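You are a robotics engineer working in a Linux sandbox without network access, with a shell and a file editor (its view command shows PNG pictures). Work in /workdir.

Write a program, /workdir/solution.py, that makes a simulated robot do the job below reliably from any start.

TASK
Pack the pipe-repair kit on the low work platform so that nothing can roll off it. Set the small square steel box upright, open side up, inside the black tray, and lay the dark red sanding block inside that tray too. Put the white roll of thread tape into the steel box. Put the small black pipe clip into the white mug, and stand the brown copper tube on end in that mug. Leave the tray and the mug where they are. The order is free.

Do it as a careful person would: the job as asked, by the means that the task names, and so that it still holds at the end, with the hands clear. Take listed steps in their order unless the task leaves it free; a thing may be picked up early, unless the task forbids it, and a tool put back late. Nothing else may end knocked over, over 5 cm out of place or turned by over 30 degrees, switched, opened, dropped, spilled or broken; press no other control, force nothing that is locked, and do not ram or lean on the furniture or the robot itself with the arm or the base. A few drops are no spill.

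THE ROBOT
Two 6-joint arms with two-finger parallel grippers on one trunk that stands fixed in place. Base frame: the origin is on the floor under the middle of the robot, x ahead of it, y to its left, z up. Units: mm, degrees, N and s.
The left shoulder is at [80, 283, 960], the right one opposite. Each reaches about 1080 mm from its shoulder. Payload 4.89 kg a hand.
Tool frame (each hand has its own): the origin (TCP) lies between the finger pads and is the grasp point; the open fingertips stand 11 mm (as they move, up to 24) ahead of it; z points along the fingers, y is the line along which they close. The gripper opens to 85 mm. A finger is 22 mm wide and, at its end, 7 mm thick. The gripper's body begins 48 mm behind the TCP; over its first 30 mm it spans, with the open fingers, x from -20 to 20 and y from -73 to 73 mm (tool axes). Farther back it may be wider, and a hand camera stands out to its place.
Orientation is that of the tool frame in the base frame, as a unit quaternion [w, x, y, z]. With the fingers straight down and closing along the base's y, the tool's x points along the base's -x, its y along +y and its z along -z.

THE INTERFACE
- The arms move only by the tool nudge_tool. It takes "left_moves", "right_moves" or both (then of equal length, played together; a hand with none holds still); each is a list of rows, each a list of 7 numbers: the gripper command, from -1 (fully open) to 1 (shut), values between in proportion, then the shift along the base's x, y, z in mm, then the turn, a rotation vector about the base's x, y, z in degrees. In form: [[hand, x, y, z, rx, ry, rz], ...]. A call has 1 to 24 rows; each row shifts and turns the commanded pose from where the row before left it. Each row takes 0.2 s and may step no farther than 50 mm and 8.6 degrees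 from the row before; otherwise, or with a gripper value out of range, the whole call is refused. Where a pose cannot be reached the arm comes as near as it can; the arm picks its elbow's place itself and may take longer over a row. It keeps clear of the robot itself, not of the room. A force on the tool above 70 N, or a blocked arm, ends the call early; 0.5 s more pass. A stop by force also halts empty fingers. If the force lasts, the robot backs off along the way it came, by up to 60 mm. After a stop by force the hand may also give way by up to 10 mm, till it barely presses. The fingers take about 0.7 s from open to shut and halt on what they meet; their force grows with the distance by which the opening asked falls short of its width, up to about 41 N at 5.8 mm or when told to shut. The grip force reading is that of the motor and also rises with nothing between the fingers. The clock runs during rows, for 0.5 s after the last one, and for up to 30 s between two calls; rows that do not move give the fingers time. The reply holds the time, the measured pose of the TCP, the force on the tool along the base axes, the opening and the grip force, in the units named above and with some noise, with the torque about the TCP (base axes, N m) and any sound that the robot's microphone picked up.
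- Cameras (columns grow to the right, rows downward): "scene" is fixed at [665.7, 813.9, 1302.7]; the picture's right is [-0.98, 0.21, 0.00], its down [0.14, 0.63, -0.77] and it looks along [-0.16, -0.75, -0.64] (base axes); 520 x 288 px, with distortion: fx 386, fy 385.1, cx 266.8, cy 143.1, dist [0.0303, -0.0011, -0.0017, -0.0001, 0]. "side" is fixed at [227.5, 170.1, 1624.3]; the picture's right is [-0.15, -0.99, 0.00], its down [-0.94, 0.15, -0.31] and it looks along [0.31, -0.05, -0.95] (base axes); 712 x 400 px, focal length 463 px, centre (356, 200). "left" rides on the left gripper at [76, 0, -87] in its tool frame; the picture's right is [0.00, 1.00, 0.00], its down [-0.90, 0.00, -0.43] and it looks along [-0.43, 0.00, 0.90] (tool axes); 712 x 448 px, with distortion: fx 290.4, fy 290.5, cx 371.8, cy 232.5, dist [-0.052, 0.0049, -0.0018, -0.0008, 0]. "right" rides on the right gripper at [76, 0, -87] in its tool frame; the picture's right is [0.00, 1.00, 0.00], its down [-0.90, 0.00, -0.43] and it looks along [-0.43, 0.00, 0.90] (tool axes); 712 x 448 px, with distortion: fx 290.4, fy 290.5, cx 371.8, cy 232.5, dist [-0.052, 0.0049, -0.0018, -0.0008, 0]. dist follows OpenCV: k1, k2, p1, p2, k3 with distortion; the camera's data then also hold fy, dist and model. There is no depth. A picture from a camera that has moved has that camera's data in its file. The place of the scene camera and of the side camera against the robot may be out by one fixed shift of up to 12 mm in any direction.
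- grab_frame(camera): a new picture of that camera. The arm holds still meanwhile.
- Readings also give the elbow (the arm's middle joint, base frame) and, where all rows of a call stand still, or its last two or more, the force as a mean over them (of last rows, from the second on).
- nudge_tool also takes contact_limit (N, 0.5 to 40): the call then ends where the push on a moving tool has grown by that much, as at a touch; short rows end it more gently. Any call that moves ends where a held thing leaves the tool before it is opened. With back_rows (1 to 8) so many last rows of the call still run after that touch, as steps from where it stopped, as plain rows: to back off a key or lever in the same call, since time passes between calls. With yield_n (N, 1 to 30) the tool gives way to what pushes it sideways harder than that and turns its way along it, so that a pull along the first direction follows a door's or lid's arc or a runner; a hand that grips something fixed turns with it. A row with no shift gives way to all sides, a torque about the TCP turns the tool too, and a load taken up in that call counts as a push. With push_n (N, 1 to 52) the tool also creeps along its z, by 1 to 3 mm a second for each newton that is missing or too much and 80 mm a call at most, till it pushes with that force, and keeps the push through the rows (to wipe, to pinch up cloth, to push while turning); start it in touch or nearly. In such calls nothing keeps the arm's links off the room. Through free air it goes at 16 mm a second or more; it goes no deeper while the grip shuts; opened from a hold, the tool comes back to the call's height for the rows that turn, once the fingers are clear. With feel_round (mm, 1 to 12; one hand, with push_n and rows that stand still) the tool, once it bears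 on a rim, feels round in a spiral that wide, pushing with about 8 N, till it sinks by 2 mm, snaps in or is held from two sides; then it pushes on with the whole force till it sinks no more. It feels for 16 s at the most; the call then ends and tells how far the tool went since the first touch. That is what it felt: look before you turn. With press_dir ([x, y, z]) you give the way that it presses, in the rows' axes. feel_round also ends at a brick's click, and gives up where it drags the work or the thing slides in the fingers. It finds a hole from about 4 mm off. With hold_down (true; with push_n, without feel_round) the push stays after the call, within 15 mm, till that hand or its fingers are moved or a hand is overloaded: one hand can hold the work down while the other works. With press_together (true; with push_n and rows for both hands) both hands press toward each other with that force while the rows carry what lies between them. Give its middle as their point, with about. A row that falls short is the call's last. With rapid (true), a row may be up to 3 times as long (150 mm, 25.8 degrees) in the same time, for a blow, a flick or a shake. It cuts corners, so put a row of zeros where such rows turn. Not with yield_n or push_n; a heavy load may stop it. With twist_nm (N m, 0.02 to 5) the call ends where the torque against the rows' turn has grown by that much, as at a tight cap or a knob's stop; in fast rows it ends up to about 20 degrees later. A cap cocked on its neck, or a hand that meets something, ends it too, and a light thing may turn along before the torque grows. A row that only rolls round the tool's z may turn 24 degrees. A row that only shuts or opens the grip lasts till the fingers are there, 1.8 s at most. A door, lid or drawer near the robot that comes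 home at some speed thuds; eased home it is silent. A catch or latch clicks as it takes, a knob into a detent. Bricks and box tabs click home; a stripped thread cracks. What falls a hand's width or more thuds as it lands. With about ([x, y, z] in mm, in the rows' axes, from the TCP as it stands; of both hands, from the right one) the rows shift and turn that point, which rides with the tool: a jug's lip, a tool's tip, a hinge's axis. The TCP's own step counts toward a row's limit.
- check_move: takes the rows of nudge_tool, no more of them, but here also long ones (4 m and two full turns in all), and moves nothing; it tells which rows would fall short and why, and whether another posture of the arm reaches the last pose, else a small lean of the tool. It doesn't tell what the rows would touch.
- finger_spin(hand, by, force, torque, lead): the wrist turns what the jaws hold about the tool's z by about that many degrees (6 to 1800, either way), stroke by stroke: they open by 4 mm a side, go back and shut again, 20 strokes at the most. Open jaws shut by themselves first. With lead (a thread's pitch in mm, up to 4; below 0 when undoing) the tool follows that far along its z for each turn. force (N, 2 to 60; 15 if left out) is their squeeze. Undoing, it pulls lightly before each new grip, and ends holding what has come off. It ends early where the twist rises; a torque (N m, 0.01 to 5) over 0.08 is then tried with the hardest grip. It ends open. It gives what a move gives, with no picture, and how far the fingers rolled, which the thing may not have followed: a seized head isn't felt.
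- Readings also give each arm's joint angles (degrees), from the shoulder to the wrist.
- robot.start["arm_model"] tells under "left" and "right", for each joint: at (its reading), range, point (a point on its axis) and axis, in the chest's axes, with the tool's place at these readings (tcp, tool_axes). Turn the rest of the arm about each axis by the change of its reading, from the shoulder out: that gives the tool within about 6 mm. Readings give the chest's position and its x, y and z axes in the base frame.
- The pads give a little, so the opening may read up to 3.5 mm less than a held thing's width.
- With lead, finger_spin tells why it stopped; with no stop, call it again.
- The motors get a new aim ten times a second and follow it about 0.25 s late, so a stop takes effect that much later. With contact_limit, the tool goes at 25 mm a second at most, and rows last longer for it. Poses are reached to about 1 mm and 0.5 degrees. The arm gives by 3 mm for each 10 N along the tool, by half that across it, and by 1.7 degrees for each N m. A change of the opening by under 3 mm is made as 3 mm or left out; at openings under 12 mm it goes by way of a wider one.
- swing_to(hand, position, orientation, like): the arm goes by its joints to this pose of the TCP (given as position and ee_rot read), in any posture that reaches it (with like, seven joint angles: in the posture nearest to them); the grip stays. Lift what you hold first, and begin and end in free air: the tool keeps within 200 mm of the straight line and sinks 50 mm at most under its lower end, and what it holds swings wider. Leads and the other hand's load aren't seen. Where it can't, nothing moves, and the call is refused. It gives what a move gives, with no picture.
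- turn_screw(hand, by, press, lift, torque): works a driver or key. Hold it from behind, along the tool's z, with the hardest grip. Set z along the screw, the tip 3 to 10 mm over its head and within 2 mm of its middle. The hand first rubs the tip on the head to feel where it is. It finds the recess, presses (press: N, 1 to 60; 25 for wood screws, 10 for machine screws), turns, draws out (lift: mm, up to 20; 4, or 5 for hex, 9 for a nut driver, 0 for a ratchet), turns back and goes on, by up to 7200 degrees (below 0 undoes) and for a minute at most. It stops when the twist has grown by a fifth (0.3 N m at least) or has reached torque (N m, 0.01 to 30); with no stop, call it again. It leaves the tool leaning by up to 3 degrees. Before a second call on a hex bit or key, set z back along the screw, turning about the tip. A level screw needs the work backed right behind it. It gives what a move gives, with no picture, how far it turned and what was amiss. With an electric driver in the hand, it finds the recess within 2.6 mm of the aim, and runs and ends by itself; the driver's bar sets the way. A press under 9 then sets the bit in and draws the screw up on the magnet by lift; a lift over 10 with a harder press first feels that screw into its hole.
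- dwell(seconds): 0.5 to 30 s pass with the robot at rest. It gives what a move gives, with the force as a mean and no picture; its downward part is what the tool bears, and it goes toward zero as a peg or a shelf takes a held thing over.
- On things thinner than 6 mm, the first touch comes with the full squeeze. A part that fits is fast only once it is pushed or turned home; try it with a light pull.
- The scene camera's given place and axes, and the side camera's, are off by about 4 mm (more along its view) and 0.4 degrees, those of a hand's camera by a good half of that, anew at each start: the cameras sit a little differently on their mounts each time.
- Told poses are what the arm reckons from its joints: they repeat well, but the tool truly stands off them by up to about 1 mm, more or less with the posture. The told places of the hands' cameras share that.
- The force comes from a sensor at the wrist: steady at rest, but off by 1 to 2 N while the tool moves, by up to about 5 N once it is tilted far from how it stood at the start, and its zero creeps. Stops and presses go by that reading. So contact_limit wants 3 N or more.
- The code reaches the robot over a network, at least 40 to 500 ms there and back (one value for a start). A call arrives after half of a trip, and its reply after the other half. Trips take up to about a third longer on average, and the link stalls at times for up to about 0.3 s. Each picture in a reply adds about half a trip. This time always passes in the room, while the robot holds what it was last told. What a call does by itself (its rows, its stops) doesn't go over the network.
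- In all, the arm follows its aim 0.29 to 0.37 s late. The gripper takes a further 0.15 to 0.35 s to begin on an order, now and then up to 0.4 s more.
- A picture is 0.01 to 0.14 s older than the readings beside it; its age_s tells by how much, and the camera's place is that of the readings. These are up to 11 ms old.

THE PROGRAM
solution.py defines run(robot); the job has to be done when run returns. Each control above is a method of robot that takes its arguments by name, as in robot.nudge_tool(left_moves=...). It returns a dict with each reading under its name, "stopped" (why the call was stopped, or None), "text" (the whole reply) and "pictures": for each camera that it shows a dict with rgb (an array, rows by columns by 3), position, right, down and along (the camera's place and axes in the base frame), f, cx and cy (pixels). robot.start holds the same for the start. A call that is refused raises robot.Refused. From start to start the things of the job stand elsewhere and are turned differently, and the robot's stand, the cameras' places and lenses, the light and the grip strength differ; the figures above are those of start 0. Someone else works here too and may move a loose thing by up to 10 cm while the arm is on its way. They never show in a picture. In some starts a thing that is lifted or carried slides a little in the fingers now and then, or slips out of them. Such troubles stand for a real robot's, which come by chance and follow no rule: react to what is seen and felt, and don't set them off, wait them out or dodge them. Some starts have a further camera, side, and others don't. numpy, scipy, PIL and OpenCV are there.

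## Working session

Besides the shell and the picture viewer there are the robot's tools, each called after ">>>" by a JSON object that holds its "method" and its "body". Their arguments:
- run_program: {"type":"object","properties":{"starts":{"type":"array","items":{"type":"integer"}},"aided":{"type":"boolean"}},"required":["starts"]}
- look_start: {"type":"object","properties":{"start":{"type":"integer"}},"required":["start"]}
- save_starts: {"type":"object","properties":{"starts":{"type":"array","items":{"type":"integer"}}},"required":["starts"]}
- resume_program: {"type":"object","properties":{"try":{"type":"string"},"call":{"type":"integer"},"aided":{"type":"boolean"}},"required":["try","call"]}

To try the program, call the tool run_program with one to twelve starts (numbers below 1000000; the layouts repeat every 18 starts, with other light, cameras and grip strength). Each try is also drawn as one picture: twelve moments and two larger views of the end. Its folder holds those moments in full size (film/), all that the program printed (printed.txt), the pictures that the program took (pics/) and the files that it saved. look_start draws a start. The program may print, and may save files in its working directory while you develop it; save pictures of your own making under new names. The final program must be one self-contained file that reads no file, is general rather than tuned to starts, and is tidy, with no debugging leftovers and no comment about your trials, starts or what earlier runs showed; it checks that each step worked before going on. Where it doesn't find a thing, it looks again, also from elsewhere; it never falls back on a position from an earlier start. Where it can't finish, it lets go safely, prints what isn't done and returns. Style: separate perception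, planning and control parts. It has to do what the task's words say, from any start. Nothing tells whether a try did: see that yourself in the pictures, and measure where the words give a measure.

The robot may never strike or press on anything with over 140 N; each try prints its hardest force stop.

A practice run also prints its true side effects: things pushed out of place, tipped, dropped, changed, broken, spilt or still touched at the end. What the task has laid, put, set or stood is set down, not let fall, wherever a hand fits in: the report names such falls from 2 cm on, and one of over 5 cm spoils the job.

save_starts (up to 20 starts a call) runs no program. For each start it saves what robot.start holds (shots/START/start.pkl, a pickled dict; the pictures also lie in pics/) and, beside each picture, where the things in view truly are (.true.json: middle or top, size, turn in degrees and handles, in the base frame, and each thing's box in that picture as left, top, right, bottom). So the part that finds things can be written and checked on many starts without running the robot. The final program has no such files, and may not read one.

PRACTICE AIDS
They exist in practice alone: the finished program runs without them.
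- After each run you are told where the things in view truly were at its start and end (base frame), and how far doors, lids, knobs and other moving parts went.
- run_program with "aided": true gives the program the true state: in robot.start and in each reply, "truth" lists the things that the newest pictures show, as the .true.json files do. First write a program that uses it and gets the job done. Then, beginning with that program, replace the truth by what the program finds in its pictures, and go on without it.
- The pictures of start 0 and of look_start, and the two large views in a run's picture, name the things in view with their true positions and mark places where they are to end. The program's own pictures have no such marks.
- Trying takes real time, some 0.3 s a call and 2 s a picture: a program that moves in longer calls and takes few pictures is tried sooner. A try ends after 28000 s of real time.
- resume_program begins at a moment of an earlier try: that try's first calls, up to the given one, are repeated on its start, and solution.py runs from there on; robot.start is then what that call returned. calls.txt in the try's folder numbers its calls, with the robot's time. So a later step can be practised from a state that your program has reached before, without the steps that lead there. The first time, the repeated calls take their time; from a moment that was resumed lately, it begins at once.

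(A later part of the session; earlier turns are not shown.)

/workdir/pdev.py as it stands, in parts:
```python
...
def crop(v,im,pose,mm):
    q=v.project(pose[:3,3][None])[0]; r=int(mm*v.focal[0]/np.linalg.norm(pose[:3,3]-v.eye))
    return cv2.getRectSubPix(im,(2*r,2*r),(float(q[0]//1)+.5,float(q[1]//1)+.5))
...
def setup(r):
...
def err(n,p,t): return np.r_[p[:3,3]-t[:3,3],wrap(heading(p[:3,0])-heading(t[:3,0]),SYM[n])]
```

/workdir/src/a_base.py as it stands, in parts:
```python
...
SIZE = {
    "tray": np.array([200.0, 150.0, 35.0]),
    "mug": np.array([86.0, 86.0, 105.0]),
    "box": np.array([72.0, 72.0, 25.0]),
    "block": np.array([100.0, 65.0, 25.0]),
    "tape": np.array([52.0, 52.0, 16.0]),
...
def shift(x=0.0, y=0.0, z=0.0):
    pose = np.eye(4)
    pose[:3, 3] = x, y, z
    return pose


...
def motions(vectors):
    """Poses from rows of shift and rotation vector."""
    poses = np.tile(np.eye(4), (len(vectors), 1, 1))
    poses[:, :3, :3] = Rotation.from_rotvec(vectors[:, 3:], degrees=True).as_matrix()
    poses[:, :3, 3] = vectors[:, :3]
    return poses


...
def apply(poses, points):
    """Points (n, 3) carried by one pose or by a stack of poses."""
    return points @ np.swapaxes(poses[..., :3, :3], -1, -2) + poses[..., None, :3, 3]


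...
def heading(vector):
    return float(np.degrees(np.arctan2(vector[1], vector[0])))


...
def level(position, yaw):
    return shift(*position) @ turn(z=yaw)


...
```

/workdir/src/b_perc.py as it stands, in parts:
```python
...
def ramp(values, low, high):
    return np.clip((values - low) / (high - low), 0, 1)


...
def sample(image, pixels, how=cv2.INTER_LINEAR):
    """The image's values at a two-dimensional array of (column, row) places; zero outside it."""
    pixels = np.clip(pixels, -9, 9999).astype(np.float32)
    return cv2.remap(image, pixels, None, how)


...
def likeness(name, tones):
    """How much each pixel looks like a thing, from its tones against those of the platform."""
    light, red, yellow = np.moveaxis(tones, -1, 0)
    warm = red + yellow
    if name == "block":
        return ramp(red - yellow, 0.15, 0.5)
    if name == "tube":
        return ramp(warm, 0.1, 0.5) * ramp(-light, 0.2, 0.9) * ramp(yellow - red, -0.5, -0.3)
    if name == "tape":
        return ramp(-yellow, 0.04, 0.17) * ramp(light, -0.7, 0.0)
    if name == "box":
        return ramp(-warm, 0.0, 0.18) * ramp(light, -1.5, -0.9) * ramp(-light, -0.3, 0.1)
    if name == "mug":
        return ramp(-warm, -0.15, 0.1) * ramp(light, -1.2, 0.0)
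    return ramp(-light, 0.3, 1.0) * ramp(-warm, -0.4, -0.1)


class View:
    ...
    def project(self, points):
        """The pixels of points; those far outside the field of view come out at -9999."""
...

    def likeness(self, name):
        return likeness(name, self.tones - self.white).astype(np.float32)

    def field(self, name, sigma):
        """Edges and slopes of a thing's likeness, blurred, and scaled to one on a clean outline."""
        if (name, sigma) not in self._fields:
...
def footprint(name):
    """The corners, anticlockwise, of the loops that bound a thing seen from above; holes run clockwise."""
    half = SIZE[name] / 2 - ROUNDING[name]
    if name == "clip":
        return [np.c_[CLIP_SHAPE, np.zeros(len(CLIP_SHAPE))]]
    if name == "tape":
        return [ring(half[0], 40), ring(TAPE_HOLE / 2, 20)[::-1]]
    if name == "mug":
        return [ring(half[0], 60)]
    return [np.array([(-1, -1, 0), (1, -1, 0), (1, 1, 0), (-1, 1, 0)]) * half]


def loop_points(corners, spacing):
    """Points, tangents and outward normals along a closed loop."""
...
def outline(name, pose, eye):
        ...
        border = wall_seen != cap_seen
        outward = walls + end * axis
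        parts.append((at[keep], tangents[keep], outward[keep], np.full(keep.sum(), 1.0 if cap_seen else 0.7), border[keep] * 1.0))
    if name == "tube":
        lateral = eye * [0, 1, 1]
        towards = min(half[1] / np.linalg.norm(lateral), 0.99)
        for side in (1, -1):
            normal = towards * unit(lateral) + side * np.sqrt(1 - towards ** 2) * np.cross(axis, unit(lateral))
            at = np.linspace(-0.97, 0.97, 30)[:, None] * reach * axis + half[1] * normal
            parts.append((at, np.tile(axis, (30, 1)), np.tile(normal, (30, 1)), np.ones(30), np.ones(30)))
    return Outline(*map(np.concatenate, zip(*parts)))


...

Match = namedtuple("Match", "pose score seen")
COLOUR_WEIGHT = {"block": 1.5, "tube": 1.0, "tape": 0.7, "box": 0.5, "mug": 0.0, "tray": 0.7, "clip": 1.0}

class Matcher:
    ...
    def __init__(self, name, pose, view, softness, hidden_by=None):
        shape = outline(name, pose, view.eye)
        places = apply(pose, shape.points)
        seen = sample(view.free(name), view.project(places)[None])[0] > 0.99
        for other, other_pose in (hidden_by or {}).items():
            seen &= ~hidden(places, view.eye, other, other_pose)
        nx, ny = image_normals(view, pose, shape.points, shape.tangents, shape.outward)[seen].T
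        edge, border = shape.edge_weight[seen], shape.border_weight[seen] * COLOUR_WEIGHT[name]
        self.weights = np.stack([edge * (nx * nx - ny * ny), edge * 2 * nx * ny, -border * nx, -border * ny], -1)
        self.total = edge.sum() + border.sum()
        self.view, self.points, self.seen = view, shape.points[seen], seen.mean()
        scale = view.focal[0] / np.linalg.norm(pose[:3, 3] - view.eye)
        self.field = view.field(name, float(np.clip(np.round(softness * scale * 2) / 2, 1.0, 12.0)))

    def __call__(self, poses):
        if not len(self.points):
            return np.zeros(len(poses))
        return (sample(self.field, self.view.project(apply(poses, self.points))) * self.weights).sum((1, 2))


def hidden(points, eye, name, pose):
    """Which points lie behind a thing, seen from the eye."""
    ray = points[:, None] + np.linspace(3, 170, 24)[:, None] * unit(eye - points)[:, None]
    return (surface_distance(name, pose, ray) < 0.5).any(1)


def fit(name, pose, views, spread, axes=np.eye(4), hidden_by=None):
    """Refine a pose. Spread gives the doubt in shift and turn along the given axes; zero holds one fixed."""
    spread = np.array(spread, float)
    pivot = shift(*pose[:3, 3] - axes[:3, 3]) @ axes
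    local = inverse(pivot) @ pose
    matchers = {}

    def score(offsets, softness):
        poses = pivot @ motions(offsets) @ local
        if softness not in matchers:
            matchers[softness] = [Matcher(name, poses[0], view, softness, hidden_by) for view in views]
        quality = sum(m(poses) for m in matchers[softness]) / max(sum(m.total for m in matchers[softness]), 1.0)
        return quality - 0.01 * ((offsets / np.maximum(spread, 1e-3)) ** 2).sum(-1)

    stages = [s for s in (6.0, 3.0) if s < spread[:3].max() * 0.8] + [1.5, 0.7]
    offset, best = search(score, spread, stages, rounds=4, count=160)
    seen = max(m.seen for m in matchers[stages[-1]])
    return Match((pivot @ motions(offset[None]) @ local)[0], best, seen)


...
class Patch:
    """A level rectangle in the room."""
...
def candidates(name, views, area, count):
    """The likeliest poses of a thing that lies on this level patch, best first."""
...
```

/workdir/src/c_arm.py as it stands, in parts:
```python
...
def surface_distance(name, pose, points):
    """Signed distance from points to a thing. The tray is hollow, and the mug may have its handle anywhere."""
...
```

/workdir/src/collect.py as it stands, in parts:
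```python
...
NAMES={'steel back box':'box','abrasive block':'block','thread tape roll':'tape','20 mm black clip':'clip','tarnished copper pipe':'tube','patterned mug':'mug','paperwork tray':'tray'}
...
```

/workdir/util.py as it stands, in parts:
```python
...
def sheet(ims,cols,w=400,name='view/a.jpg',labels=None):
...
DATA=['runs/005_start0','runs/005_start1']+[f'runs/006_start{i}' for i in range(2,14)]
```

View /workdir/view/a.jpg

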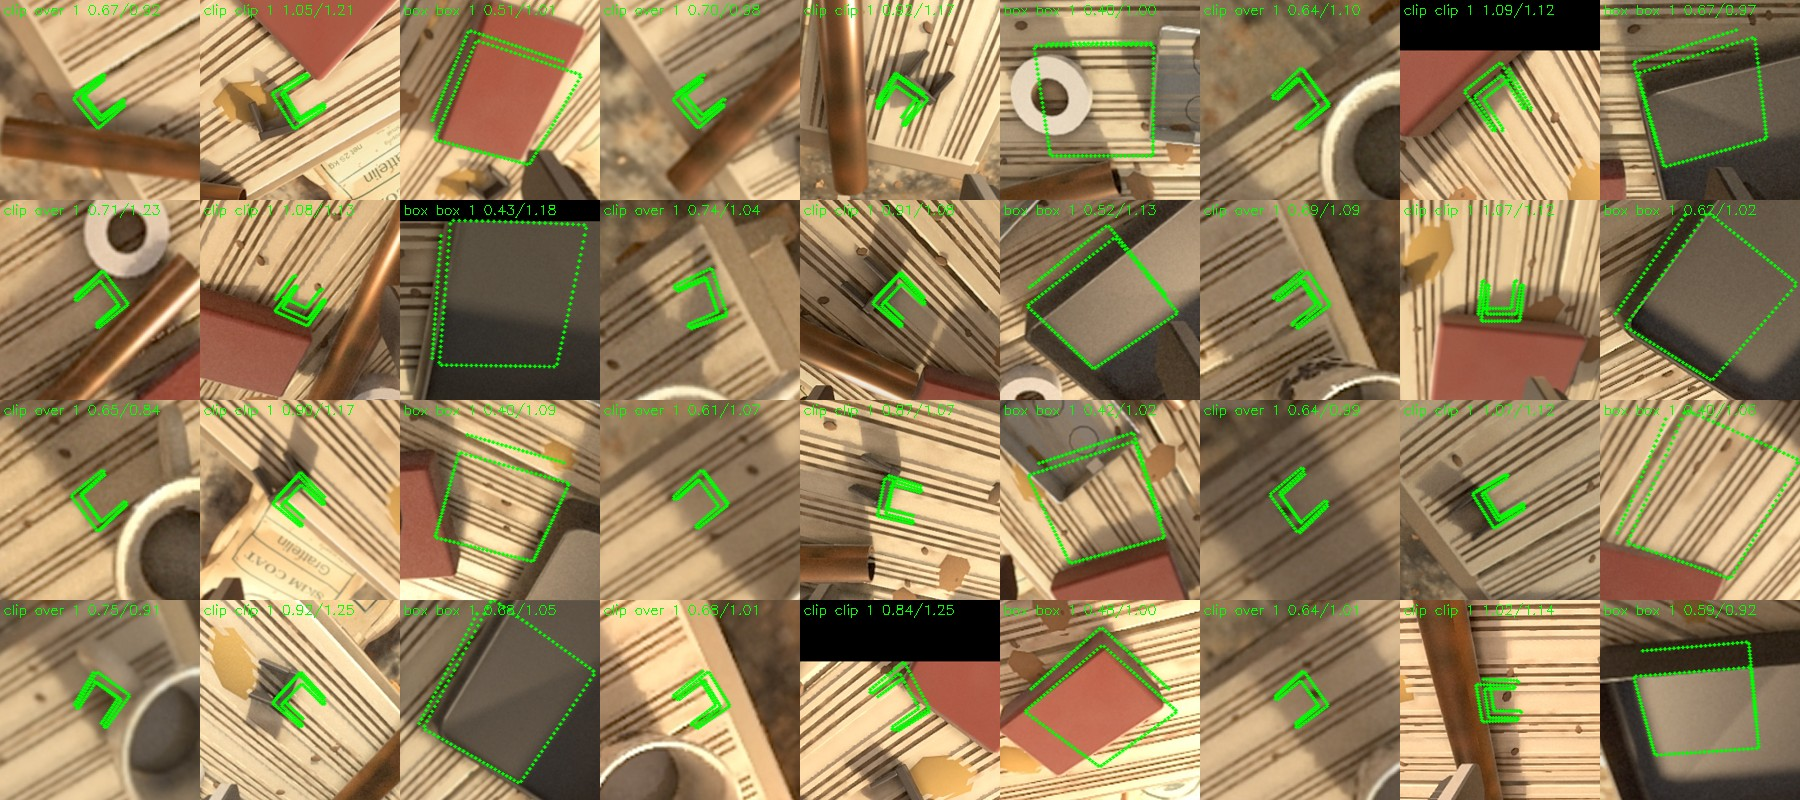

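```bash
cd /workdir; cat > t14.py <<'E'
from pdev import *
ims=[]
for r in DATA[:14]:
    S,P,V=setup(r)
    s=[s for s in S if s['tag']=='clip'][0]; v=V(s); p=s['truth']['clip']
    t=v.tones-v.white
    for im in (v.rgb, ramp(-t[...,0],0,1.6), ramp(-(t[...,1]+t[...,2]),-.25,.25), v.likeness('clip')):
        ims.append(crop(v,im.astype(np.float32)/(255 if im.ndim==3 else 1),p,55))
sheet(ims,8,230)
E
python t14.py
```

```text
(no output)
```

View /workdir/view/a.jpg

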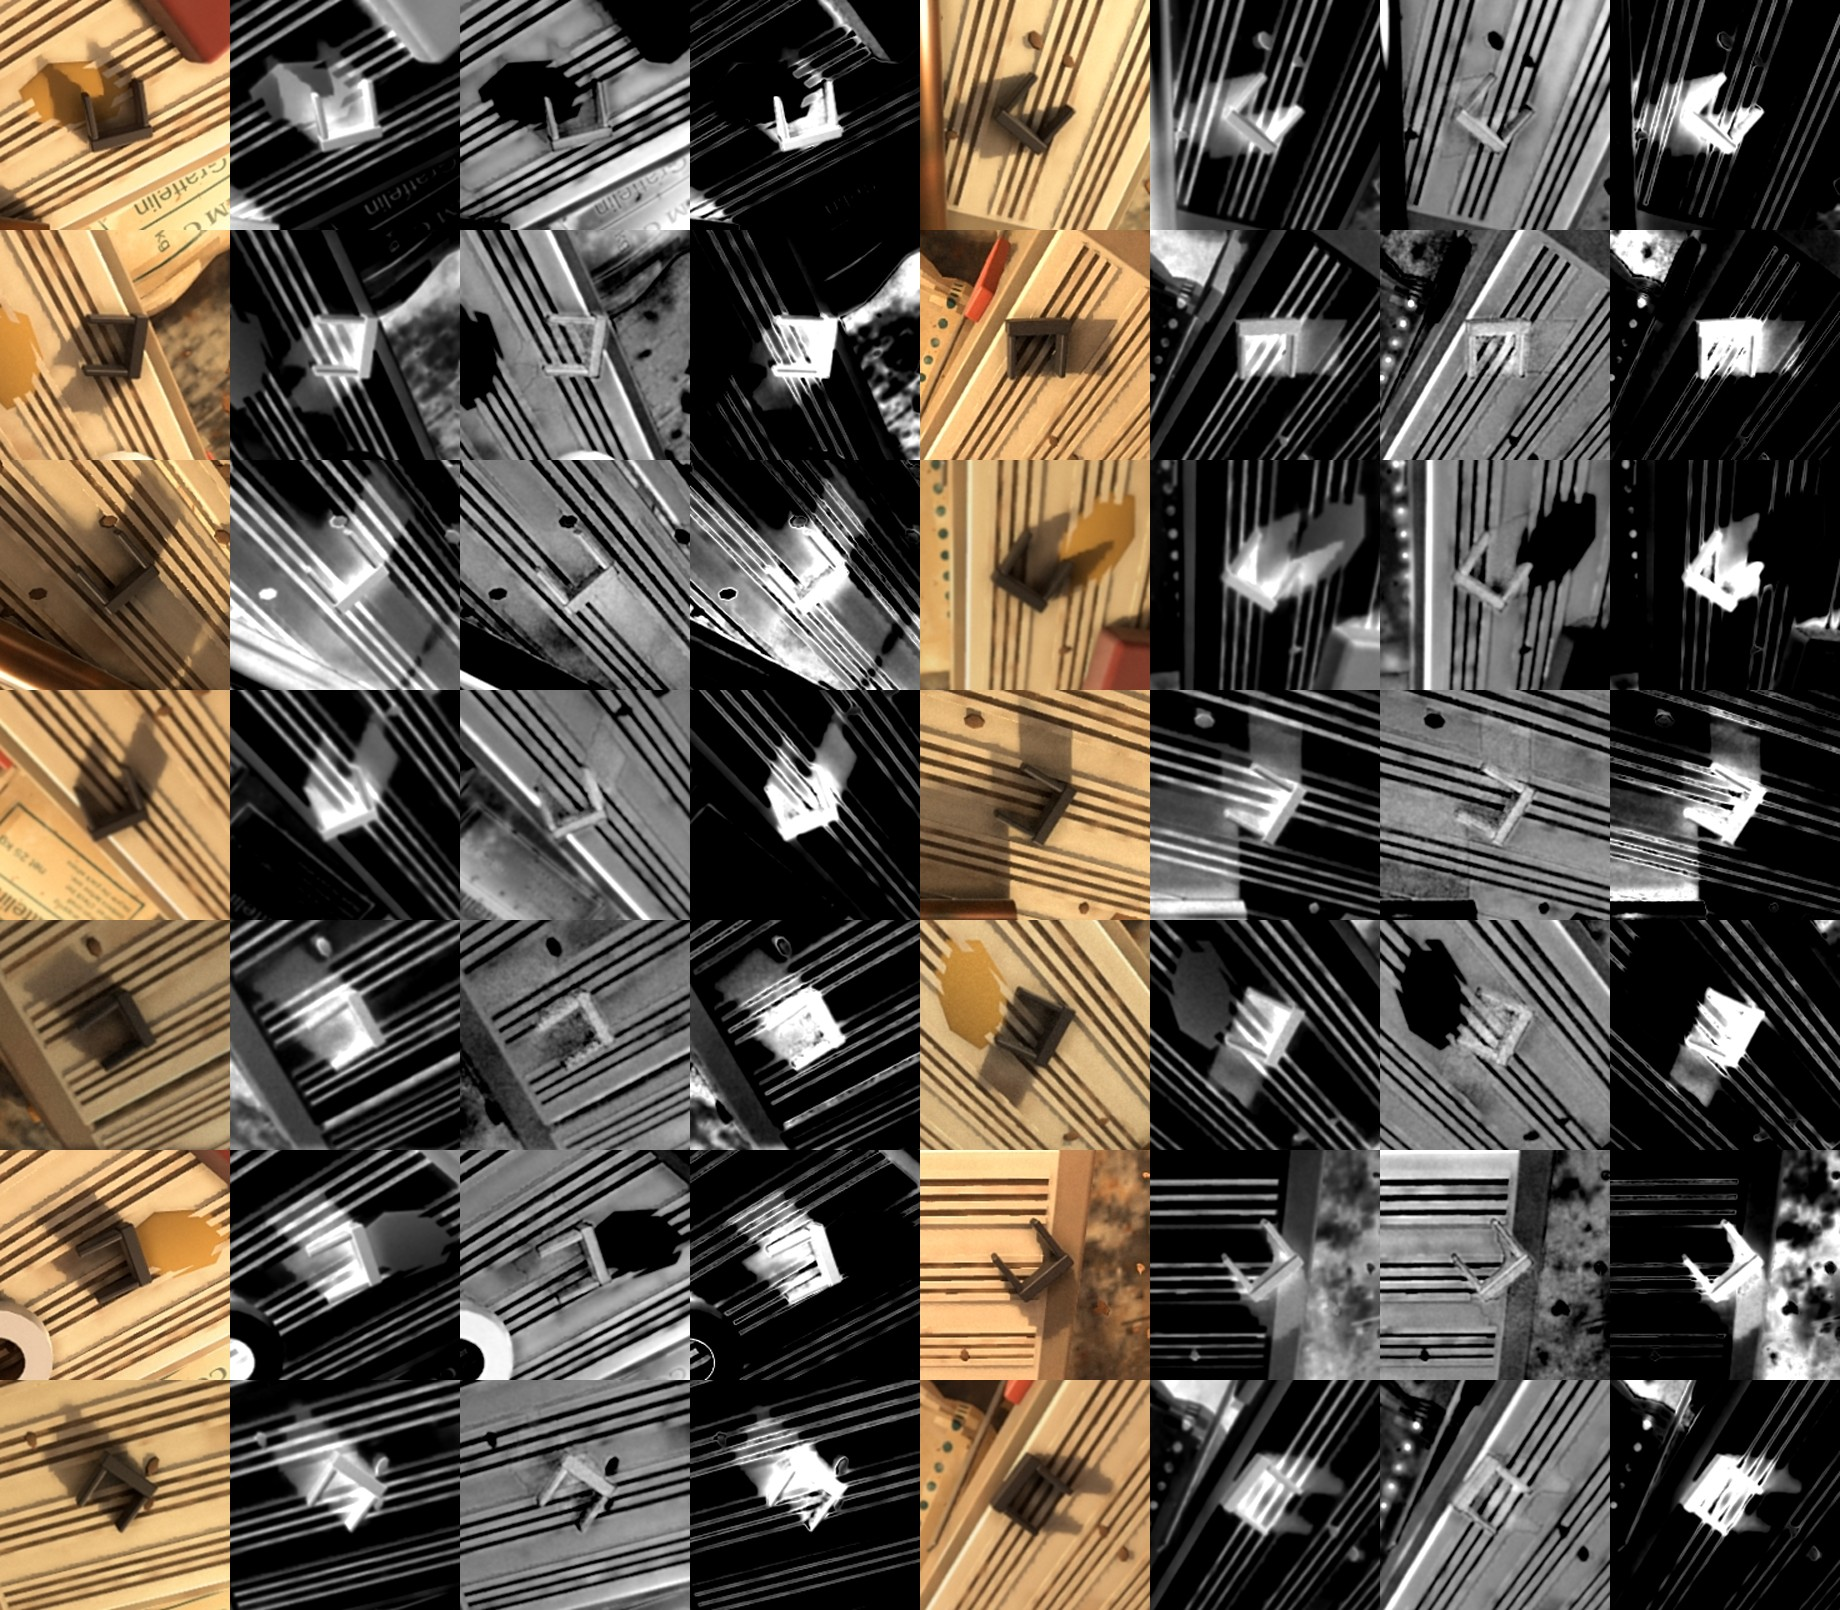

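```bash
cd /workdir; python - <<'E'
s=open('src/b_perc.py').read()
s=s.replace('''    return ramp(-light, 0.3, 1.0) * ramp(-warm, -0.4, -0.1)
''','''    if name == "clip":
        return ramp(-light, 0.4, 1.0) * ramp(-warm, -0.15, 0.08)
    return ramp(-light, 0.3, 1.0) * ramp(-warm, -0.4, -0.1)
''')
s=s.replace('"tray": 0.7, "clip": 1.0}','"tray": 0.7, "clip": 2.0}')
s=s.replace('Match = namedtuple("Match", "pose score seen")','Match = namedtuple("Match", "pose score fill seen")')
s=s.replace('''        self.view, self.points, self.seen = view, shape.points[seen], seen.mean()
''','''        self.view, self.points, self.seen = view, shape.points[seen], seen.mean()
        self.name, self.inner = name, (shape.points - INSET[name] * shape.outward)[seen]
''')
s=s.replace('''self.weights).sum((1, 2))

''','''self.weights).sum((1, 2))

    def fill(self, pose):
        """How much the picture looks like the thing just inside its outline, summed over the points."""
        if not len(self.points):
            return 0.0
        return sample(self.view.likeness(self.name), self.view.project(apply(pose, self.inner))[None]).sum()

''')
s=s.replace('''COLOUR_WEIGHT = ''','''INSET = {"block": 4.0, "tube": 4.0, "tape": 3.0, "box": 6.0, "mug": 2.0, "tray": 5.0, "clip": 1.0}
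COLOUR_WEIGHT = ''')
s=s.replace('''    seen = max(m.seen for m in matchers[stages[-1]])
    return Match((pivot @ motions(offset[None]) @ local)[0], best, seen)
''','''    pose, last = (pivot @ motions(offset[None]) @ local)[0], matchers[stages[-1]]
    fill = sum(m.fill(pose) for m in last) / max(sum(len(m.points) for m in last), 1)
    return Match(pose, best, float(fill), max(m.seen for m in last))
''')
s=s.replace('''    def likeness(self, name):
        return likeness(name, self.tones - self.white).astype(np.float32)
''','''    def likeness(self, name):
        if name not in self._fields:
            self._fields[name] = likeness(name, self.tones - self.white).astype(np.float32)
        return self._fields[name]
''')
s=s.replace('''            at = np.linspace(-0.97, 0.97, 30)[:, None] * reach * axis + half[1] * normal
            parts.append((at, np.tile(axis, (30, 1)), np.tile(normal, (30, 1)), np.ones(30), np.ones(30)))''','''            at = np.linspace(-0.97, 0.97, 30)[:, None] * reach * axis + half[1] * normal
            weight = np.full(30, 0.5)    # the sides tell nothing of where the tube ends
            parts.append((at, np.tile(axis, (30, 1)), np.tile(normal, (30, 1)), weight, weight))''')
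open('src/b_perc.py','w').write(s)
E
cat > t12.py <<'E'
from pdev import *
from multiprocessing import Pool
def spread(n,xy,z,yaw): return [xy,xy,z,0,0,0 if n in('tape','mug') else yaw*(2.5 if n=='clip' else .4 if n in('tube','tray') else 1)]
def overlaps(n,p,others):
    pts=apply(p,np.concatenate([loop_points(c,8.)[0] for c in footprint(n)]))
    return any(surface_distance(k,q,pts).min()<-4 or (k=='tray' and surface_distance(k,q,pts).min()<-1) for k,q in others.items() if k!='mug')
def job(r):
    rng=np.random.default_rng(1); S,P,V=setup(r); out=[]
    for n in NAMES:
      for tag in ('over',n):
        Q=[s for s in S if s['tag']==tag]; views=[V(s) for s in Q]
        T=Q[-1]['truth']; others={k:v for k,v in T.items() if k!=n}
        area=P if tag=='over' else Patch(level((*T[n][:2,3]+rng.normal(0,10,2),P.z),rng.uniform(0,90)),260,260)
        for i,(p,sc) in enumerate(candidates(n,views,area,4)):
            m=fit(n,p,views,spread(n,3,2,4),hidden_by=others if tag==n else None); e=err(n,m.pose,T[n])
            out.append((n,'over' if tag=='over' else 'close',np.linalg.norm(e[:2])<8,i,sc,m.score,m.fill,m.seen,overlaps(n,m.pose,others),e,r))
      for s in [s for s in S if s['tag']=='pre '+n]:
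        T=s['truth']; others={k:v for k,v in T.items() if k!=n}
        p0=level(T[n][:3,3]+rng.normal(0,[1.5,1.5,.6]),heading(T[n][:3,0])+rng.normal(0,1))
        for k in range(5):
            a=rng.uniform(0,7); p1=shift(*(k>0)*rng.uniform(25,80)*np.array([np.cos(a),np.sin(a)]))@p0
            m=fit(n,p1,[V(s)],spread(n,2.5,0,2),hidden_by=others)
            out.append((n,'pre',k==0,0,0,m.score,m.fill,m.seen,False,err(n,m.pose,T[n]),r))
    return out
cv2.setNumThreads(1); NAMES=list(SIZE) if len(sys.argv)<2 else sys.argv[1].split(',')
with Pool(2) as p: R=sum(p.map(job,DATA),[])
pickle.dump(R,open('stats.pkl','wb'))
for k in('over','close','pre'):
  for n in NAMES:
    Q=[r for r in R if r[:2]==(n,k) and r[2]]; F=[r for r in R if r[:2]==(n,k) and not r[2] and not r[8] and r[7]>.3]
    if not Q: continue
    A=np.array([q[4:8] for q in Q],float); B=np.array([q[4:8] for q in F] or [[0]*4],float); E=np.abs([q[9] for q in Q])
    print(k,n.ljust(5),len(Q),'rank',max(q[3] for q in Q),'ovl',sum(q[8] for q in Q),'true min',A.min(0),'s*f',np.sort(A[:,1]*A[:,2])[:2],'| false max',B.max(0)[:3],'s*f',np.sort(B[:,1]*B[:,2])[-2:],'err',E.max(0))
E
export OMP_NUM_THREADS=1; time python t12.py
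```

```text
over tray  14 rank 0 ovl 0 true min [0.99 0.52 0.77 1.  ] s*f [0.42 0.44] | false max [0.62 0.37 0.74] s*f [0.22 0.28] err [3.32 2.02 3.3  0.62]
over mug   14 rank 0 ovl 0 true min [0.92 0.84 0.71 1.  ] s*f [0.61 0.66] | false max [0.39 0.38 0.63] s*f [0.16 0.22] err [3.19 2.43 2.94 0.  ]
over box   14 rank 0 ovl 0 true min [0.89 0.46 0.48 1.  ] s*f [0.27 0.3 ] | false max [0.66 0.36 0.78] s*f [0.18 0.21] err [4.22 2.02 3.73 0.88]
over block 14 rank 0 ovl 0 true min [1.59 0.45 0.83 1.  ] s*f [0.4 0.4] | false max [1.08 0.35 0.66] s*f [0.21 0.22] err [3.95 1.62 3.31 0.79]
over tape  14 rank 0 ovl 0 true min [1.2  0.53 0.82 1.  ] s*f [0.44 0.55] | false max [0.57 0.3  0.17] s*f [0.03 0.05] err [4.13 2.6  4.1  0.  ]
over clip  14 rank 2 ovl 0 true min [0.81 0.15 0.19 1.  ] s*f [0.04 0.05] | false max [1.   0.29 0.94] s*f [0.12 0.13] err [6.05 2.57 2.3  4.62]
over tube  14 rank 0 ovl 0 true min [1.25 0.46 0.72 1.  ] s*f [0.34 0.39] | false max [1.62 0.48 0.84] s*f [0.36 0.38] err [6.39 2.24 3.24 0.51]
close tray  14 rank 0 ovl 0 true min [1.17 0.51 0.68 0.89] s*f [0.4  0.41] | false max [0.72 0.45 0.89] s*f [0.29 0.31] err [2.16 1.91 1.64 0.78]
close mug   14 rank 0 ovl 0 true min [0.91 0.89 0.68 1.  ] s*f [0.66 0.67] | false max [0.36 0.29 0.83] s*f [0.15 0.2 ] err [0.91 1.58 2.92 0.  ]
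close box   14 rank 0 ovl 0 true min [0.94 0.51 0.53 1.  ] s*f [0.31 0.32] | false max [0.52 0.51 0.88] s*f [0.08 0.28] err [1.35 1.79 1.63 0.58]
close block 14 rank 0 ovl 0 true min [1.97 0.56 1.   1.  ] s*f [0.56 0.58] | false max [1.14 0.34 0.72] s*f [0.21 0.23] err [1.59 3.84 1.54 0.47]
close tape  14 rank 0 ovl 0 true min [1.47 0.74 0.94 1.  ] s*f [0.72 0.73] | false max [0.4 0.2 0.3] s*f [0.04 0.05] err [1.49 1.58 1.27 0.  ]
close clip  14 rank 0 ovl 0 true min [1.33 0.21 0.61 1.  ] s*f [0.14 0.22] | false max [1.29 0.34 0.83] s*f [0.12 0.15] err [ 2.45  3.76  1.62 84.11]
close tube  14 rank 0 ovl 0 true min [1.51 0.44 0.56 0.95] s*f [0.25 0.29] | false max [1.91 0.5  1.  ] s*f [0.49 0.49] err [2.15 3.83 1.05 0.53]
pre box   14 rank 0 ovl 0 true min [0.   0.49 0.55 0.73] s*f [0.29 0.32] | false max [0.   0.26 0.82] s*f [0.04 0.04] err [1.03 0.86 0.33 0.63]
pre block 14 rank 0 ovl 0 true min [0.   0.44 0.98 0.93] s*f [0.44 0.48] | false max [0.   0.22 0.72] s*f [0.13 0.15] err [2.24 2.21 0.13 0.54]
pre tape  14 rank 0 ovl 0 true min [0.   0.7  0.84 1.  ] s*f [0.6  0.61] | false max [0.   0.13 0.4 ] s*f [0.01 0.02] err [1.77 1.82 0.06 0.  ]
pre clip  13 rank 0 ovl 0 true min [0.   0.2  0.28 1.  ] s*f [0.06 0.13] | false max [0.   0.18 0.31] s*f [0.01 0.02] err [2.27 2.59 0.59 1.93]
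pre tube  14 rank 0 ovl 0 true min [0.   0.5  0.74 0.74] s*f [0.38 0.39] | false max [0.   0.52 0.87] s*f [0.36 0.41] err [1.25 1.54 0.28 0.46]
real	1m23.116s
user	2m22.388s
sys	0m2.708s
```

```bash
cd /workdir; cat > t15.py <<'E'
from pdev import *
import pdev
from multiprocessing import Pool
base=pdev.likeness
def mkl(a,b,c,d):
    def f(name,t):
        l,r,y=np.moveaxis(t,-1,0); return ramp(-l,a,b)*ramp(-(r+y),c,d)
    return f
CF=[((.3,1.,-.4,-.1),1),((.3,1.,-.4,-.1),2),((.4,1.,-.15,.08),2),((.4,1.2,-.25,0),2),((.3,1.4,-.3,0),2),((.3,1.4,-.3,0),3),((.3,1.4,-.3,-.05),5),((0,1.4,-.3,.05),3),((.2,1.8,-.3,0),4)]
def job(r):
    rng=np.random.default_rng(1); S,P,V=setup(r); out=[]; n='clip'
    for par,w in CF:
      pdev.likeness=mkl(*par); COLOUR_WEIGHT['clip']=w; row=[]
      for s in S:
        if s['v']: s['v']._fields={}
      for tag in ('over',n):
        Q=[s for s in S if s['tag']==tag]; views=[V(s) for s in Q]
        T=Q[-1]['truth']; others={k:v for k,v in T.items() if k not in(n,'mug')}
        area=P if tag=='over' else Patch(level((*T[n][:2,3],P.z),30),260,260)
        c=[(np.linalg.norm(err(n,p,T[n])[:2]),sc,abs(err(n,p,T[n])[3]),min(surface_distance(k,q,p[None,:3,3])[0] for k,q in others.items())) for p,sc in candidates(n,views,area,8)]
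        t=max([x for x in c if x[0]<9] or [(0,0,0,0)],key=lambda x:x[1])
        row+=[t[1],max([x[1] for x in c if x[0]>35 and x[3]>10] or [0]),t[2]>25, c[0][0]>9]
      out.append(row)
    return out
cv2.setNumThreads(1)
with Pool(2) as p: R=np.array(p.map(job,DATA),float)
for i,c in enumerate(CF):
    r=R[:,i]; print(c,*[f'| true {np.sort(r[:,j])[:2]} false {np.sort(r[:,j+1])[-2:]} ratio {np.min(r[:,j]/r[:,j+1]):.2f} yaw {r[:,j+2].sum()} miss {r[:,j+3].sum()}' for j in (0,4)])
E
export OMP_NUM_THREADS=1; time python t15.py
```

```text
((0.3, 1.0, -0.4, -0.1), 1) | true [0.84 0.85] false [0.74 0.75] ratio 1.17 yaw 0.0 miss 0.0 | true [1.04 1.07] false [1.08 1.09] ratio 1.03 yaw 1.0 miss 0.0
((0.3, 1.0, -0.4, -0.1), 2) | true [1.27 1.38] false [1.02 1.1 ] ratio 1.27 yaw 0.0 miss 0.0 | true [1.53 1.57] false [1.37 1.4 ] ratio 1.23 yaw 1.0 miss 0.0
((0.4, 1.0, -0.15, 0.08), 2) | true [0.81 0.95] false [0.88 0.93] ratio 0.97 yaw 0.0 miss 1.0 | true [1.3  1.36] false [1.02 1.07] ratio 1.27 yaw 1.0 miss 0.0
((0.4, 1.2, -0.25, 0), 2) | true [0.99 1.05] false [0.87 0.91] ratio 1.19 yaw 0.0 miss 0.0 | true [1.38 1.46] false [1.08 1.12] ratio 1.44 yaw 1.0 miss 0.0
((0.3, 1.4, -0.3, 0), 2) | true [0.98 1.01] false [0.86 0.87] ratio 1.23 yaw 0.0 miss 0.0 | true [1.27 1.35] false [1.09 1.13] ratio 1.30 yaw 1.0 miss 0.0
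((0.3, 1.4, -0.3, 0), 3) | true [1.23 1.25] false [1.24 1.24] ratio 1.00 yaw 0.0 miss 1.0 | true [1.71 1.72] false [1.22 1.29] ratio 1.49 yaw 0.0 miss 0.0
((0.3, 1.4, -0.3, -0.05), 5) | true [1.73 1.95] false [2.1  2.12] ratio 0.81 yaw 0.0 miss 1.0 | true [2.55 2.76] false [1.84 1.84] ratio 1.39 yaw 0.0 miss 0.0
((0, 1.4, -0.3, 0.05), 3) | true [1.14 1.21] false [1.05 1.1 ] ratio 1.09 yaw 0.0 miss 0.0 | true [1.66 1.71] false [1.24 1.31] ratio 1.42 yaw 1.0 miss 0.0
((0.2, 1.8, -0.3, 0), 4) | true [1.25 1.3 ] false [1.42 1.49] ratio 0.88 yaw 0.0 miss 1.0 | true [1.75 1.78] false [1.26 1.33] ratio 1.49 yaw 0.0 miss 0.0
real	0m59.478s
user	1m44.349s
sys	0m0.829s
```

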